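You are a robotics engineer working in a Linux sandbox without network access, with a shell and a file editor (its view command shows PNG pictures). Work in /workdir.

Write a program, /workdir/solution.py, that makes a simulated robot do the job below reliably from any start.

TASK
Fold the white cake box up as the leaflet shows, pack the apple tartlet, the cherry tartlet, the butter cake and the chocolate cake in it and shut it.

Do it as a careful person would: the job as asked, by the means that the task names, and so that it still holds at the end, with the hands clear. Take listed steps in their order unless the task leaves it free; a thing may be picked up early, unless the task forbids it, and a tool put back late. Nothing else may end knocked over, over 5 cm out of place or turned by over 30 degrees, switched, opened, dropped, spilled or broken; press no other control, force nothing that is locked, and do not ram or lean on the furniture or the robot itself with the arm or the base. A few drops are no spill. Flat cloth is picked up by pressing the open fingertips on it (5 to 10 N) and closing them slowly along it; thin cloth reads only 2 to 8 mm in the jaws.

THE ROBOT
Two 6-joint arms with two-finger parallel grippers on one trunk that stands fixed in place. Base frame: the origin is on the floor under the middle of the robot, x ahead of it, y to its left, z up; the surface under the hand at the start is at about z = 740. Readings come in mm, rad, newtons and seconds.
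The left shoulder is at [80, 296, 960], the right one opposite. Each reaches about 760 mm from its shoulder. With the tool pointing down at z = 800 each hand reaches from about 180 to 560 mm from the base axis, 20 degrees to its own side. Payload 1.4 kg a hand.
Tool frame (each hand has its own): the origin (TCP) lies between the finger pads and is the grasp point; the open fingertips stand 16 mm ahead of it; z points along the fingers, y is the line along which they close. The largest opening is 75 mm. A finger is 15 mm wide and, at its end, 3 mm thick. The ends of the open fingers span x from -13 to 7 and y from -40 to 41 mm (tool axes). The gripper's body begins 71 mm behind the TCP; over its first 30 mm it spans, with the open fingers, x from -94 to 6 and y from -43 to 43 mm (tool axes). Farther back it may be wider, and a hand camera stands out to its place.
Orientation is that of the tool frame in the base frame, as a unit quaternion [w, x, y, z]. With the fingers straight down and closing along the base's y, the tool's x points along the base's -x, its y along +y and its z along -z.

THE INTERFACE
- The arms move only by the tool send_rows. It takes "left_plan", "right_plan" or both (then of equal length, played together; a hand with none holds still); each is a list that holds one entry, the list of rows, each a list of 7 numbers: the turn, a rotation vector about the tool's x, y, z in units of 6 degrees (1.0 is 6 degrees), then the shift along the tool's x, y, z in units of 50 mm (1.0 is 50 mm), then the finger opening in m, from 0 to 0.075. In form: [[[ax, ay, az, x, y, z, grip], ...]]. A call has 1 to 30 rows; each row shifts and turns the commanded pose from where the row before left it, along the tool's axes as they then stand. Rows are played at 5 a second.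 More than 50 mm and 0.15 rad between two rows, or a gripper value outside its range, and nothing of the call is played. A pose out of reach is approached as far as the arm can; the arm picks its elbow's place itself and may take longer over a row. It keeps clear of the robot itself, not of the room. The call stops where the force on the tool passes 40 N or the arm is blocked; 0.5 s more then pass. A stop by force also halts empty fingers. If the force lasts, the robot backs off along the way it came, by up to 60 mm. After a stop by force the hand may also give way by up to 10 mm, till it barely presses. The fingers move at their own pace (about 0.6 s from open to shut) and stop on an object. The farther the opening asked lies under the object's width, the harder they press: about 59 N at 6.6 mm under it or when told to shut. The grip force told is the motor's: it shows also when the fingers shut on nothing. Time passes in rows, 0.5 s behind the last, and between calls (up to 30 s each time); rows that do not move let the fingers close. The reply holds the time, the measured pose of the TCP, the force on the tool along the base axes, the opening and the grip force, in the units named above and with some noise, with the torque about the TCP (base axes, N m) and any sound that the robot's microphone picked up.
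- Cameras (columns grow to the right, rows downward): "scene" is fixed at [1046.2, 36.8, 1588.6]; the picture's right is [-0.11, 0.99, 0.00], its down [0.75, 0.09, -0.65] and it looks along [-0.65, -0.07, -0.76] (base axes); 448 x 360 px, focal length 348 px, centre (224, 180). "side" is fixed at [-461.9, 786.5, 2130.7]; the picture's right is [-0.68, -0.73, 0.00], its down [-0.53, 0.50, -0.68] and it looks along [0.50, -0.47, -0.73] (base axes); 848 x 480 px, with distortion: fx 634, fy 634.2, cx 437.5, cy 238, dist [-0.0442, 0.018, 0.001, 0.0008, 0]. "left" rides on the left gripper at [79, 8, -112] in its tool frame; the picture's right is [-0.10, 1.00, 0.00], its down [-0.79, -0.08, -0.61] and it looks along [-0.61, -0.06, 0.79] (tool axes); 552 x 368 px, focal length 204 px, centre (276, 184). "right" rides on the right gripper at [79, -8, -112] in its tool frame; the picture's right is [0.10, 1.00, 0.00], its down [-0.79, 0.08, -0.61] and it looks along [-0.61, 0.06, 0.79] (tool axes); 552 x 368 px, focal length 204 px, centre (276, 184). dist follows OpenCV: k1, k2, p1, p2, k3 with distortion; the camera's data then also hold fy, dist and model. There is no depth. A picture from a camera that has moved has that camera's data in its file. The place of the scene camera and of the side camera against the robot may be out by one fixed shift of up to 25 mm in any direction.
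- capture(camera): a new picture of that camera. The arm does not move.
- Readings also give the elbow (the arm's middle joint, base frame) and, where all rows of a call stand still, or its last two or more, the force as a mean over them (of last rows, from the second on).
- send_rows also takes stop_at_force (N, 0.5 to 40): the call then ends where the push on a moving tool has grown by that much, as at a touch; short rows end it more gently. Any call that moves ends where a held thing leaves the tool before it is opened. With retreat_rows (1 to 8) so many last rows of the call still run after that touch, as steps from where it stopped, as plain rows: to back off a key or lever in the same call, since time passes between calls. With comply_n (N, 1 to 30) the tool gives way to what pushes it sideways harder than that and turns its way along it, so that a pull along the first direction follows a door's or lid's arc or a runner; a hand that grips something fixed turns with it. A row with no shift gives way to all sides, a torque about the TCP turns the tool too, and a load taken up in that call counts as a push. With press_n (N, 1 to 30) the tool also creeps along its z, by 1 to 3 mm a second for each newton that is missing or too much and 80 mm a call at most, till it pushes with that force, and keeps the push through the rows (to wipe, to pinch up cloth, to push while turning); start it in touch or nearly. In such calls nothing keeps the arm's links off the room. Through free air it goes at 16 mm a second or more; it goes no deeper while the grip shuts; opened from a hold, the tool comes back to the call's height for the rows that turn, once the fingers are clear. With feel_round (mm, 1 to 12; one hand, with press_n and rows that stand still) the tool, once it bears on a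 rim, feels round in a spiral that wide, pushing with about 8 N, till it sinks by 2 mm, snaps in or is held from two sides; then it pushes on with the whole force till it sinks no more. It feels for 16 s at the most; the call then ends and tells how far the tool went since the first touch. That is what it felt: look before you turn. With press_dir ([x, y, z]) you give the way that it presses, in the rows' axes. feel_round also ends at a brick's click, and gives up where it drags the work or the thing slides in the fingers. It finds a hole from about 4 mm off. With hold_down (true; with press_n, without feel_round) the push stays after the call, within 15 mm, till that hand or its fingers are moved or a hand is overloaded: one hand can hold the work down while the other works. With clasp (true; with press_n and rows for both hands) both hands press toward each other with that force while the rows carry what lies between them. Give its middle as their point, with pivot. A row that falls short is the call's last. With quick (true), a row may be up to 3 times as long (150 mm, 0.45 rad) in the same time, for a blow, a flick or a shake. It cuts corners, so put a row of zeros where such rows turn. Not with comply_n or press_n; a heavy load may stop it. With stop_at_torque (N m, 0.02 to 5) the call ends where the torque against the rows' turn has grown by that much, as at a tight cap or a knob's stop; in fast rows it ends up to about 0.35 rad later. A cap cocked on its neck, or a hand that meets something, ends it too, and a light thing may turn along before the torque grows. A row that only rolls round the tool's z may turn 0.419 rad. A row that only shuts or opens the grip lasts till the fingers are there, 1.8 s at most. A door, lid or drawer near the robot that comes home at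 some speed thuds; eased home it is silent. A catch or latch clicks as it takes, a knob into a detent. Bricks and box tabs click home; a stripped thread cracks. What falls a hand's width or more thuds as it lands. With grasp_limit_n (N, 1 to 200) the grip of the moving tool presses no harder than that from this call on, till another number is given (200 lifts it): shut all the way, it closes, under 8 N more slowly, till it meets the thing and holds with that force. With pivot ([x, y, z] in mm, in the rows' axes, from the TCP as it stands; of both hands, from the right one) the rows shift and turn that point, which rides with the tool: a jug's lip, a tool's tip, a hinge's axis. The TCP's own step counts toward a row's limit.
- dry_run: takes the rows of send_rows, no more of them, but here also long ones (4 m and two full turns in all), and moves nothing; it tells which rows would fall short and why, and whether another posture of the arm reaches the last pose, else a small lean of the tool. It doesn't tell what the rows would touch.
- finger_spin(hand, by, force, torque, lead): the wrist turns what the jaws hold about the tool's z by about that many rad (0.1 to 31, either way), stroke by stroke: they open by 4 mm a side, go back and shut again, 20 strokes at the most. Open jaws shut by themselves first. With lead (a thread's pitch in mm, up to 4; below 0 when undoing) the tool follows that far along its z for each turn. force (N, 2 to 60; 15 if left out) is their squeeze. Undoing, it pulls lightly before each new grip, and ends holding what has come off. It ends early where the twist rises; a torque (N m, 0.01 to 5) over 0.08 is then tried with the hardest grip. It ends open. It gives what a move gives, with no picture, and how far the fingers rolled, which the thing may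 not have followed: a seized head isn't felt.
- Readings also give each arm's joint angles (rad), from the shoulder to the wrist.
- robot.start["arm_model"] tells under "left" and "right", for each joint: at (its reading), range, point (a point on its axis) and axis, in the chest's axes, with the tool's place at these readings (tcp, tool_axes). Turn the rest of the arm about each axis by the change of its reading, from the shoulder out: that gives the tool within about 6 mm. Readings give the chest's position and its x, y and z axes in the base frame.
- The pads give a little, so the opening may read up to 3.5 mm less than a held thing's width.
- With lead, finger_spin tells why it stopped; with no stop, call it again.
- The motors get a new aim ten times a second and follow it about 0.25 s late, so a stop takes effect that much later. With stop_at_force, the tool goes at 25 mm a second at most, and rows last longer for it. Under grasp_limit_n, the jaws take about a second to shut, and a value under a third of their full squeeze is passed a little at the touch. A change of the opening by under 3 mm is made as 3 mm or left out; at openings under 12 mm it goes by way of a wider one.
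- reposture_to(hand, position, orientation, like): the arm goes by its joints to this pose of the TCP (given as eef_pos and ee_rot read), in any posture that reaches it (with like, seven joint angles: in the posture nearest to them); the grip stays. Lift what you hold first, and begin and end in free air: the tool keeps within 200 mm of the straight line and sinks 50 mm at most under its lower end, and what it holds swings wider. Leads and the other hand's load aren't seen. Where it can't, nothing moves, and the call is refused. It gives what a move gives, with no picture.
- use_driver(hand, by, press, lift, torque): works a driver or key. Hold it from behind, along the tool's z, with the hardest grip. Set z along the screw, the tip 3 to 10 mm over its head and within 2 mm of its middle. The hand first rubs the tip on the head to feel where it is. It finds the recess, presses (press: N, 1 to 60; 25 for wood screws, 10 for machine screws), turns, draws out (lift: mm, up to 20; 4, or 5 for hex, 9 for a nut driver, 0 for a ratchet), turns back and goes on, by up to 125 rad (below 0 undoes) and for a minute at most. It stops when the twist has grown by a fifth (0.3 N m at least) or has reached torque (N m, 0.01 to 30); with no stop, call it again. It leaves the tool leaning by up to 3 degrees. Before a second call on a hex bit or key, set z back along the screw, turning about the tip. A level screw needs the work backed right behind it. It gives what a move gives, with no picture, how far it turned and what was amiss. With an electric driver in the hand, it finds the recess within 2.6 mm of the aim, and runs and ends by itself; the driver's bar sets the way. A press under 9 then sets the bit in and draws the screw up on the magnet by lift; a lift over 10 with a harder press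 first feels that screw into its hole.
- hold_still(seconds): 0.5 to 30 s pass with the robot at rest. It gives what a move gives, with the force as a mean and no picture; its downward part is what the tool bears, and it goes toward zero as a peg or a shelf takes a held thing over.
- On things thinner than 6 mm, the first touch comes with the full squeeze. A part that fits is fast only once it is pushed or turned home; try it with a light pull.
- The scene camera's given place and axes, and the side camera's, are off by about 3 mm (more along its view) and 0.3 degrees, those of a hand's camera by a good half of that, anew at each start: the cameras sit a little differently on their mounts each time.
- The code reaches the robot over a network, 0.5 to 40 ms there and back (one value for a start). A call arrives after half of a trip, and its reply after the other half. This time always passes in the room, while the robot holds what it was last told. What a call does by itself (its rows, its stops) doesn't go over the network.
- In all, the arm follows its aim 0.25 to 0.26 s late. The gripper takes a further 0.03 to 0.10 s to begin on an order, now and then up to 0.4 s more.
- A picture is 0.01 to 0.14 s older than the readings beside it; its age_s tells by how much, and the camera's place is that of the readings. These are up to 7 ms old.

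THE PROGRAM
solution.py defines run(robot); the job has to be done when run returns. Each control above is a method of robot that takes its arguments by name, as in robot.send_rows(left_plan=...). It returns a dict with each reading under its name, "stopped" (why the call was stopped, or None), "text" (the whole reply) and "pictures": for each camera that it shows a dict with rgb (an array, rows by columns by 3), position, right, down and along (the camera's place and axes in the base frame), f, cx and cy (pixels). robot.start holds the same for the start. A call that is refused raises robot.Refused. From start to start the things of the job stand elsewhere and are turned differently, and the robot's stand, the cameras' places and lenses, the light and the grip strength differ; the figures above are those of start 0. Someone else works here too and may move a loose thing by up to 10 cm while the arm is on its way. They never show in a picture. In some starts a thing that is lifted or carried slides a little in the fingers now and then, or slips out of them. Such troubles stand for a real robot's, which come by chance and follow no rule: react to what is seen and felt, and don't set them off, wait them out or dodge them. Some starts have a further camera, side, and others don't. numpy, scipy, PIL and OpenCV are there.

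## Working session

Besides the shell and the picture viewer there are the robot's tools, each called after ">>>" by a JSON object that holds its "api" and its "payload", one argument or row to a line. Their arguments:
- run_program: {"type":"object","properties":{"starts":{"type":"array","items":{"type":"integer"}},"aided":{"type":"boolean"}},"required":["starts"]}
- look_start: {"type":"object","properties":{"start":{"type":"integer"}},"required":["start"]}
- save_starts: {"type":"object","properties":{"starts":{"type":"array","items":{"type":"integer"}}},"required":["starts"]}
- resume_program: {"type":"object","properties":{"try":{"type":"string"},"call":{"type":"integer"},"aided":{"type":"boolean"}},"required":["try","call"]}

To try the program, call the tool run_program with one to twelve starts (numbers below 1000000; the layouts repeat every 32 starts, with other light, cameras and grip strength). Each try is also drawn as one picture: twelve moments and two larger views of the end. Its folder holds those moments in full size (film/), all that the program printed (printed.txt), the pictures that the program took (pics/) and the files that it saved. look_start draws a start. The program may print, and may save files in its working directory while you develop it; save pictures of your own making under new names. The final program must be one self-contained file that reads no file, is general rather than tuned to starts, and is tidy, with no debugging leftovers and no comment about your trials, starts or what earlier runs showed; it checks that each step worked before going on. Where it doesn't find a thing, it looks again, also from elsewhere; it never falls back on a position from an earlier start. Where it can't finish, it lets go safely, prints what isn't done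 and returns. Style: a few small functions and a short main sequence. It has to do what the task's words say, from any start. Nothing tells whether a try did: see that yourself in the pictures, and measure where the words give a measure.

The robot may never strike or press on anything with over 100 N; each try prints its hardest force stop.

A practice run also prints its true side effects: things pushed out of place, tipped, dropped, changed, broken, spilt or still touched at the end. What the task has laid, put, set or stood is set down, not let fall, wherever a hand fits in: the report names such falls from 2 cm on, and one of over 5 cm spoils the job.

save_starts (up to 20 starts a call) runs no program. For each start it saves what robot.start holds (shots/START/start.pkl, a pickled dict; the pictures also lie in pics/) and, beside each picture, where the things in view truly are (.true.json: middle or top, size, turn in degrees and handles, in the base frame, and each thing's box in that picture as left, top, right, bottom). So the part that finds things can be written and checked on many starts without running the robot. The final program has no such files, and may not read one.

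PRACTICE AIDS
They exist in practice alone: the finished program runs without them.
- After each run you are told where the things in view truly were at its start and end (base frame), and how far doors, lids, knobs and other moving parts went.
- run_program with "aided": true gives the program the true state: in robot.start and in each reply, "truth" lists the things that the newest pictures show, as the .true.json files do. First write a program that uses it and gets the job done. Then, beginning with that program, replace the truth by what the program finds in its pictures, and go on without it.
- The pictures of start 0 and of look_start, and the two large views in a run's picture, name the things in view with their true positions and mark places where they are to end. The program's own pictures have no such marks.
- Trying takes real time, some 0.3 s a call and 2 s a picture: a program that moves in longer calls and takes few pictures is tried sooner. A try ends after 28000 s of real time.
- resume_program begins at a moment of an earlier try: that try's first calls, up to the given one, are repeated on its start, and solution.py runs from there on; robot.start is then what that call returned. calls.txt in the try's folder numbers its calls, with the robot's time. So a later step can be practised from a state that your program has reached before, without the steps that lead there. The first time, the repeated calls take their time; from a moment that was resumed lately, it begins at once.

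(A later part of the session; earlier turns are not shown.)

```bash
cd /workdir && ls src tools dev | head -150 && wc src/*.py
```

```text
dev:
base.py
core.py
dbg.py
e1.py
e2.py
e3.py
e4.py
e5.py
e6.py
e7.py
e8.py
f1.py
f2.py
f3.py
f4.py
f5.py
f6.py
f_ops_old1.py
f_ops_old2.py
f_ops_old3.py
g1.py
g10.py
g11.py
g2.py
g3.py
g4.py
g5.py
g6.py
g7.py
g8.py
g9.py
h1.py
h2.py
kin.py
main.py
none.py
probe_in.pkl
r.py
rig.py
src_ctx10a
src_ctx11a
src_ctx12a
src_ctx13a
src_ctx14a
src_ctx6
src_ctx7
src_ctx8
src_ctx9a
vis.py
vis2.py
x.py

src:
a_geo.py
b_box.py
c_arm.py
d_vis.py
dbg.py
e_rig.py
f_find.py
g_plan.py
h_fold.py
i_pack.py
j_shut.py
k_main.py

tools:
F
L
R
S
V
X
an1.py
an2.py
an3.py
an4.py
an5.py
an6.py
b.sh
b2.sh
beam.py
bel.py
beleval.py
cakes.py
cakeviews.py
chartall.py
chartv.py
ck.py
ckeval.py
col.py
colstats.py
dry.py
ed.py
fitcol.py
fitcol2.py
fitcol3.py
fitcol4.py
fitcol5.py
fitcol6.py
geom.py
hull.py
likeval.py
lk.py
lows.py
m.py
map1.py
map2.py
map3.py
maps.py
mapx.py
ortho.py
pair.py
plan1.py
r.sh
reach.py
rolls.py
summ.py
t1.py
t2.py
t3.py
t4.py
t5.py
top.py
util.py
why.py
x.sh
   128    498   3484 src/a_geo.py
    74    594   3799 src/b_box.py
   164   1396   9913 src/c_arm.py
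   178   1544  11191 src/d_vis.py
   111    814   7204 src/dbg.py
   241   1504  12898 src/e_rig.py
   107    856   6269 src/f_find.py
   251   1788  13066 src/g_plan.py
   280   2558  17025 src/h_fold.py
    98    769   5292 src/i_pack.py
   124   1119   7504 src/j_shut.py
    61    355   2817 src/k_main.py
  1817  13795 100462 total
```

```bash
cd /workdir && cat src/a_geo.py src/b_box.py src/c_arm.py
```

```text
import collections
import contextlib
import functools
import itertools
import re

import cv2
import numpy as np
from scipy.sparse.csgraph import dijkstra
from scipy.spatial import KDTree
from scipy.spatial.distance import cdist

# Lengths are in mm, angles in degrees (joints: rad), forces in N. Poses are 4 x 4 matrices;
# the arm's kinematics and the distances also take stacks of them.
TABLE = 740.0
X, Y, Z = EYE = np.eye(3)
DOWN = np.diag([-1.0, 1, -1])
TIP = np.array([1.0, 0, 16])


class Trouble(Exception):
    """A step did not work out."""


def rot(v):
    return cv2.Rodrigues(np.asarray(v, float))[0]


def rotvec(R):
    return cv2.Rodrigues(np.ascontiguousarray(R))[0].ravel()


def turn(axis, degrees):
    return rot(np.radians(degrees) * np.asarray(axis, float))


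def pose(p, R=EYE):
    T = np.eye(4)
    T[:3, :3], T[:3, 3] = R, p
    return T


def on_table(x, y, yaw=0):
    return pose([x, y, TABLE], turn(Z, yaw))


def swing(point, axis, degrees):
    """The motion that turns about an axis through a point."""
    R = turn(axis, degrees)
    return pose((EYE - R) @ point, R)


def inv(T):
    return pose(-T[:3, :3].T @ T[:3, 3], T[:3, :3].T)


def apply(T, points):
    return np.asarray(points) @ T[:3, :3].T + T[:3, 3]


def nudge(T, v):
    return T @ pose(v[:3], rot(np.radians(v[3:6])))


def gap(A, B):
    """The nudge that takes pose A to pose B."""
    D = inv(A) @ B
    return np.r_[D[:3, 3], np.degrees(rotvec(D[:3, :3]))]


def line(A, B, step=15.0, angle=5.0):
    d = gap(A, B)
    n = int(max(np.linalg.norm(d[:3]) / step, np.linalg.norm(d[3:]) / angle)) + 1
    return [nudge(A, d * (k + 1) / n) for k in range(n)]


def square(M):
    u, _, vt = np.linalg.svd(np.array(M, float))
    return u @ vt


def unit(v):
    return np.asarray(v, float) / np.linalg.norm(v)


def wrap(degrees):
    return (degrees + 180) % 360 - 180


def tool_at(place, R, tip=TIP):
    """The tool's pose with orientation R and its point tip at the place given."""
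    return pose(np.asarray(place, float) - R @ tip, R)


def backed(T, by):
    return T @ pose([0, 0, -by])


def block(T, low, high):
    """An obstacle: the cuboid between two corners in the frame T."""
    low, high = np.array(low, float), np.array(high, float)
    return np.c_[inv(T @ pose((low + high) / 2))[:3], (high - low) / 2]


def moved(T, balls):
    """Balls (x, y, z, radius) taken along by a pose."""
    return balls @ np.swapaxes(T * np.c_[np.ones((4, 3)), [0, 0, 0, 1]], -1, -2) + T[..., None, :, 3] * [1, 1, 1, 0]


def room(balls, blocks):
    """Least distance between balls and blocks."""
    blocks, balls = np.float32(blocks).reshape(-1, 3, 5), np.float32(balls)
    x, y, z = (np.abs(balls[..., :3] @ blocks[:, k, :3].T + blocks[:, k, 3]) - blocks[:, k, 4] for k in range(3))
    deep = np.maximum(np.maximum(x, y), z)
    far = np.sqrt(sum(np.maximum(d, 0) ** 2 for d in (x, y, z))) + np.minimum(deep, 0)
    return (far - balls[..., 3:]).min((-1, -2), initial=1e3)


def apart(balls, others):
    """Least distance between two sets of balls."""
    far = cdist(balls[..., :3].reshape(-1, 3), others[:, :3]) - others[:, 3]
    return (far.min(1, initial=1e3).reshape(balls.shape[:-1]) - balls[..., 3]).min(-1)


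def screwed(twist, angles):
    """The turns by these angles (rad) about the axis of a twist matrix."""
    angles = np.asarray(angles)[..., None, None]
    return np.eye(twist.shape[-1]) + np.sin(angles) * twist + (1 - np.cos(angles)) * (twist @ twist)
# The blank in its own frame: origin under the middle of the floor, x to the right side, y to the lid.
def mirrored(half):
    return half + [(-x, y) for x, y in half[::-1]]


def blank():
    """Each panel's parent, a point and the axis of its crease, and its outline."""
    panels = {
        'floor': (None, None, None, mirrored([(86.5, -74), (86.5, 74)])),
        'front': ('floor', -74 * Y, -X, mirrored([(86.5, -121), (86.5, -74)])),
        'top': ('front', -121 * Y, -X, mirrored([(83.5, -128), (83.5, -121)])),
        'inner': ('top', -128 * Y, -X, mirrored([(30, -171.5), (31, -174.5), (64, -174.5), (65, -171.5), (81.3, -171.5), (83.7, -128)])),
        'back': ('floor', 74 * Y, X, mirrored([(86.5, 74), (86.5, 120.7)])),
        'lid': ('back', 120.7 * Y, X, mirrored([(83, 120.7), (83, 259)])),
        'flap': ('lid', 259 * Y, X, mirrored([(77.5, 259), (66, 297.5)])),
    }
    for hand, s in SIGN.items():
        side = hand + ' side'
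        for name, parent, point, axis, outline in (
            (side, 'floor', s * 86.5 * X, -s * Y, [(86.5, -70.7), (134, -70.7), (134, 70.7), (86.5, 70.7)]),
            (hand + ' front ear', side, -70.7 * Y, -X, [(88.5, -129.5), (122, -129.5), (132, -111), (132, -70.7), (88.5, -70.7)]),
            (hand + ' back ear', side, 70.7 * Y, X, [(89, 70.7), (132, 70.7), (132, 105), (122, 124), (89, 124)]),
            (hand + ' wing', 'lid', s * 82 * X, -s * Y, [(82, 124.5), (98, 133.5), (111, 150), (121.5, 170), (121.5, 237), (82, 252)]),
        ):
            panels[name] = parent, point, axis, [(s * x, y) for x, y in outline][::s]
    return panels


SIGN = {'right': 1, 'left': -1}
OPPOSITE = {'right': 'left', 'left': 'right'}
PANELS = blank()
SIDES, WINGS = ([f'{hand} {kind}' for hand in SIGN] for kind in ('side', 'wing'))
SLOTS = [[(s * 47.5 + a, -67 + b) for a, b in ((-18.3, -2.2), (-18.3, 2.2), (18.3, 2.2), (18.3, -2.2))] for s in (1, -1)]
SKIN = 1.5
MOVES = 'dx', 'dy', 'lift', 'spin', 'roll', 'pitch'


def panel_poses(box, state):
    """A state holds the creases' angles, and how the floor is moved from its place: dx, dy, lift, spin, roll (right end up), pitch (back end up)."""
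    dx, dy, lift, spin, roll, pitch = (state.get(key, 0) for key in MOVES)
    poses = {'floor': box @ pose([dx, dy, lift + SKIN], turn(Z, spin)) @ swing(-86.5 * np.sign(roll) * X, -Y, roll) @ swing(-74 * np.sign(pitch) * Y, X, pitch)}
    for name, (parent, point, axis, _) in PANELS.items():
        if parent:
            poses[name] = poses[parent] @ swing(point, axis, state.get(name, 0))
    return poses


def sweep(*stops, step=5.0):
    """The states on the way through the stops; each stop names only what changes."""
    states = [stops[0]]
    for stop in stops[1:]:
        last = states[-1]
        change = {key: stop[key] - last.get(key, 0) for key in stop}
        n = int(max(abs(by) / (3 if key in MOVES[:3] else 1) for key, by in change.items()) / step) + 1
        states += [{**last, **{key: stop[key] - by * (n - 1 - k) / n for key, by in change.items()}} for k in range(n)]
    return states


def bricks():
    """The panels as blocks in the flat blank. A wing tapers, so it takes three."""
    for name, (_, point, _, outline) in PANELS.items():
        s = np.sign(outline[0][0])
        for corners in [[(s * 82, a), (s * x, b)] for x, a, b in ((94, 127, 250), (107, 138, 245), (121.5, 160, 240))] if 'wing' in name else [outline]:
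            yield name, block(np.eye(4), [*np.min(corners, 0), -SKIN], [*np.max(corners, 0), SKIN])


BRICK_NAMES, BRICKS = (np.array(column) for column in zip(*bricks()))


def panel_blocks(box, angles):
    poses = {name: inv(T) for name, T in panel_poses(box, angles).items()}
    return np.dstack([BRICKS[:, :, :4] @ [poses[name] for name in BRICK_NAMES], BRICKS[:, :, 4]])


def finger_balls():
    balls = []
    for h, thick in ((1, 2.2), (8, 3.7), (16, 5.4), (25, 7.3), (35, 9.5), (47, 15), (60, 23), (72, 28)):
        for x in np.linspace(6 - thick / 2, min(-4 - h, 30 - 1.6 * h) + thick / 2, 2 + h // 14):
            balls += [(x, s * thick / 2, 16 - h, thick / 2) for s in (1, -1)]
    return np.array(balls)


FINGERS = finger_balls()
HAND = np.array([(79, 0, -112, 24), (42, 0, -115, 12), (12, 0, -115, 12), (-44, -38, -125, 27), (-44, 38, -125, 27), (-44, 0, -140, 34)]
                + [(x, y, -82, 17) for x in (-78, -44, -10) for y in (-28, 0, 28)], float)
JAWS = np.array([(x, s * y, z, 12) for s in (1, -1) for x, y, z in ((-86, 52, -56), (-45, 52, -42), (-4, 56, -52), (-5, 44, 8))], float)
# The links' balls: how far along the link from its joint, how far out from it, radius.
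LINKS = {3: np.array([(70, 0, 34), (60, 70, 34), (83, 72, 34), (0, 0, 48)]),
         2: np.array([(213, 11, 39), (156, 27, 33), (100, 35, 38), (28, 44, 79)]),
         1: np.array([(along, 0, 42) for along in (200, 150, 100, 50, 0)])}
NO_LOAD = np.zeros((0, 4))
STAND = [block(np.eye(4), (-90, -430, 790), (165, 430, 851)), block(np.eye(4), (-120, -80, 0), (60, 80, 1600))]


class Arm:
    """One arm: its kinematics, how far it truly is from its readings, and the rows that steer it."""

    # The unknown errors: joint offsets, sag per N m, play of the wrist, gain of two joints, base pose,
    # camera mount, and what is left over at a single picture.
    SPREAD = np.r_[1, 1.5, 1.5, 2.5, 2.5, 4, 0.07, 0.1, 0.3, 0.4, 0.3, 1.0, 0.5, 4, 4, 4, 0.6, 1, 0.3, np.repeat([1.7, 0.2, 0.9, 0.2], 3)]
    TYPICAL = np.r_[np.zeros(6), 0.03, 0.05, 0.5, 0.5, 0.25, np.zeros(20)]
    STIFFNESS = np.array([80, 80, 80, 10, 10, 10])
    MASS = np.array([0, 1.5, 1.0, 0.47, 0.37, 0.55])
    FRICTION = np.radians([0.18, 0.7, 0.5, 0.33, 0.38, 0.42])
    DROOP = np.radians([0, 0.3, -0.3, 0, 0, 0])

    def __init__(self, start, name):
        model = start['arm_model'][name]
        self.name = name
        self.used = [i for i, a in enumerate(model['axis']) if np.any(a)]
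        chest = pose(start['chest position'], square(start['chest axes']).T)
        self.at, self.range, point, axis = (np.array(model[k], float)[self.used] for k in ('at', 'range', 'point', 'axis'))
        self.point, self.axis = apply(chest, point), np.array([chest[:3, :3] @ unit(a) for a in axis])
        self.point[4] = self.point[5] + self.axis[5] * (self.axis[5] @ (self.point[4] - self.point[5]))
        self.tool = chest @ pose(model['tcp'], square(model['tool_axes']).T)
        self.twist = np.array([np.r_[np.c_[np.cross(EYE, a), np.cross(p, a)], np.zeros((1, 4))] for p, a in zip(self.point, self.axis)])
        self.shells = {joint: np.c_[self.point[joint] + link[:, :2] @ [along, np.cross(along, self.axis[joint])], link[:, 2]]
                       for joint, link in LINKS.items() for along in [unit(self.point[joint + 1] - self.point[joint])]}
        self.errors = self.TYPICAL.copy()
        self.hear(start)
        self.rebase()
        self.grip, self.load = self.width, NO_LOAD

    def links(self, q):
        """How each link has moved from where the model has it."""
        return list(itertools.accumulate(np.moveaxis(screwed(self.twist, q - self.at), -3, 0), np.matmul))

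    def chain(self, q):
        """The tool's pose as it is read."""
        return self.links(q)[5] @ self.tool

    def solve(self, T):
        """The joint angles for a pose, not checked against their ranges."""
        (across, bend, roll), hats = self.axis[[1, 4, 5]], self.twist[:, :3, :3]
        out, M = hats[1] @ Z, T @ inv(self.tool)
        flat = lambda v: v @ out + 1j * v[..., 2]
        wrist = M[..., :3, :] @ np.r_[self.point[4], 1] - self.point[0]
        yaw = np.arctan2(wrist @ across, wrist @ out) * self.axis[0, 2]
        back = screwed(hats[0], -yaw)
        R = back @ M[..., :3, :3]
        tilt = (np.arccos(roll @ across) - np.arccos(np.clip(R @ roll @ across, -1, 1))) * np.sign(hats[4] @ roll @ across)
        pitch = np.angle(flat(screwed(hats[4], tilt) @ roll) / flat(R @ roll))
        rest = screwed(hats[4], -tilt) @ screwed(hats[1], -pitch) @ R @ bend
        spin = np.arctan2(rest @ hats[4].T @ roll, rest @ bend)
        shoulder, upper, fore, last = flat(np.diff(self.point[:5], axis=0))
        reach = flat((back @ wrist[..., None])[..., 0]) - shoulder - last * np.exp(-1j * pitch)
        fold = np.arccos(np.clip((abs(reach) ** 2 - abs(upper) ** 2 - abs(fore) ** 2) / (2 * abs(upper * fore)), -1, 1)) + np.angle(fore / upper)
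        lift = np.angle((upper + fore * np.exp(-1j * fold)) / reach)
        return np.angle(np.exp(1j * (self.at + np.stack([yaw, lift, fold, pitch - lift - fold, tilt, spin], -1))))

    def slack(self, q):
        """Degrees left to the nearest joint limit or to a stretched elbow."""
        return np.degrees(np.minimum(np.minimum(q - self.range[:, 0], self.range[:, 1] - q).min(-1), q[..., 2] - 0.45))

    def levers(self, q, masses, way):
        """The torque on each joint, in N m, of forces along one direction at points (x, y, z, 1) times their size that ride on the links."""
        links = np.stack(self.links(q), -3)
        beyond = np.flip(np.cumsum(np.flip(links @ masses[..., None], -3), -3), -3)
        R, local = links[..., :3, :3], beyond[..., :3, :] - links[..., :3, 3:] * beyond[..., 3:, :]
        speeds = self.twist[:, :3, :3] @ (np.swapaxes(R, -1, -2) @ local) + self.twist[:, :3, 3:] * beyond[..., 3:, :]
        return ((R @ speeds)[..., 0] @ np.asarray(way)[..., None])[..., 0] / 1000

    def bend(self, q, x):
        """How far the joints truly are from their readings q, given the errors x."""
        middles = np.r_[(self.point[:-1] + self.point[1:]) / 2, [apply(self.tool, [-40, 0, -100])]]
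        load = self.levers(q, self.MASS[:, None] * np.c_[middles, np.ones(6)], -9.81 * Z)
        d = x[:6] + np.r_[0, x[6:10], 0] * load + np.r_[x[11], 0, 0, 0, x[12], 0] * (q - [0.5, 0, 0, 0, 1.57, 0])
        d[..., 3] += x[10] * np.tanh(load[..., 3] / 0.05)
        return np.radians(d)

    def base(self, x):
        return nudge(pose(self.point[0]), x[13:19]) @ pose(-self.point[0])

    def true(self, q=None, x=None):
        """Where the tool truly is at the readings q."""
        q, x = self.q if q is None else q, self.errors if x is None else x
        return nudge(self.base(x) @ self.chain(q + self.bend(q, x)), x[25:31])

    def joints(self, T):
        """The readings at which the tool truly is at T."""
        x = self.errors
        real = self.solve(inv(self.base(x)) @ T @ inv(nudge(np.eye(4), x[25:31])))
        return real - self.bend(real, x)

    def balls(self, q, width, T=None):
        """As balls: the fingers with their load, the hand, the links, and all with the room that the robot keeps for open fingers."""
        T, links = self.true(q) if T is None else T, self.links(q)
        fingers = np.r_[FINGERS + np.outer(np.sign(FINGERS[:, 1]), [0, width / 2, 0, 0]), self.load]
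        hand, rest = moved(T, HAND), np.concatenate([moved(links[joint], shell) for joint, shell in self.shells.items()], -2)
        return moved(T, fingers), hand, rest, np.concatenate([moved(T, JAWS), hand, rest], -2)

    def leaning(self, place, lean, yaw, way=0):
        """The orientation for fingers at a place, turned by yaw, that lean toward the arm's base or by way beside it."""
        away = np.degrees(np.arctan2(*(place - self.point[0])[1::-1]))
        return turn(turn(Z, away + way) @ Y, -lean) @ turn(Z, away + yaw) @ DOWN

    def hear(self, reply):
        w, *v = reply[self.name + '_ee_rot']
        self.read = pose(reply[self.name + '_eef_pos'], rot(2 * np.arctan2(np.linalg.norm(v), w) * unit(v)))
        self.q = (np.array(reply[self.name + '_joint angles'])[self.used] + self.solve(self.read)) / 2
        self.width, self.force = reply[self.name + '_width'], np.array(reply[self.name + '_force'])

    def rebase(self):
        self.sent, self.aim, self.beyond, self.lead = self.read, self.q, self.q, np.zeros(6)

    def settle(self):
        """In free air: if the joints are not where they were sent, work out again what the robot was last told."""
        astray = np.any(np.abs(self.q - self.aim) > 2 * self.FRICTION + 0.006)
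        if astray:
            self.sent = self.chain(self.q + self.lead * self.FRICTION - self.DROOP)
        return astray

    def give(self, q, push):
        """How far the joints must be sent beyond q for the tips to push as asked."""
        return self.levers(q, np.outer(np.arange(6) == 5, [*apply(self.tool, TIP), 1]), push) / self.STIFFNESS

    def lag(self, way):
        """The push along a direction that the tips lack to reach their aim."""
        give = self.give(self.q, way)
        return (give * self.STIFFNESS) @ (self.aim - self.q) / (give ** 2 @ self.STIFFNESS)

    def strength(self, q, way):
        """The hardest push along a direction for which the robot does not yet take the arm for blocked."""
        give = self.give(q, way)
        change = self.chain(q + give) - self.chain(q)
        return np.min([0.17 / np.abs(give).max(-1), 135 / np.linalg.norm(change[..., 3], axis=-1), 0.4 / np.linalg.norm(change[..., :3], axis=(-1, -2))], 0)

    def row(self, q, grip, push):
        """The row that takes the joints to q. It leads them by what friction holds back and by the push."""
        q = np.clip(q, *self.range.T)
        self.lead = np.clip(self.lead + (q - self.aim) / 0.006, -1, 1)
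        self.aim, self.beyond, self.grip = q, q + self.give(q, push), grip
        d = gap(self.sent, self.chain(np.clip(self.beyond + self.lead * self.FRICTION - self.DROOP, *self.range.T)))
        d /= max(1, np.linalg.norm(d[:3]) / 49, np.linalg.norm(d[3:]) / 8.5)
        self.sent = nudge(self.sent, d)
        return [*map(float, d[3:] / 6), *map(float, d[:3] / 50), float(np.clip(grip, 0, 75) / 1000)]
```

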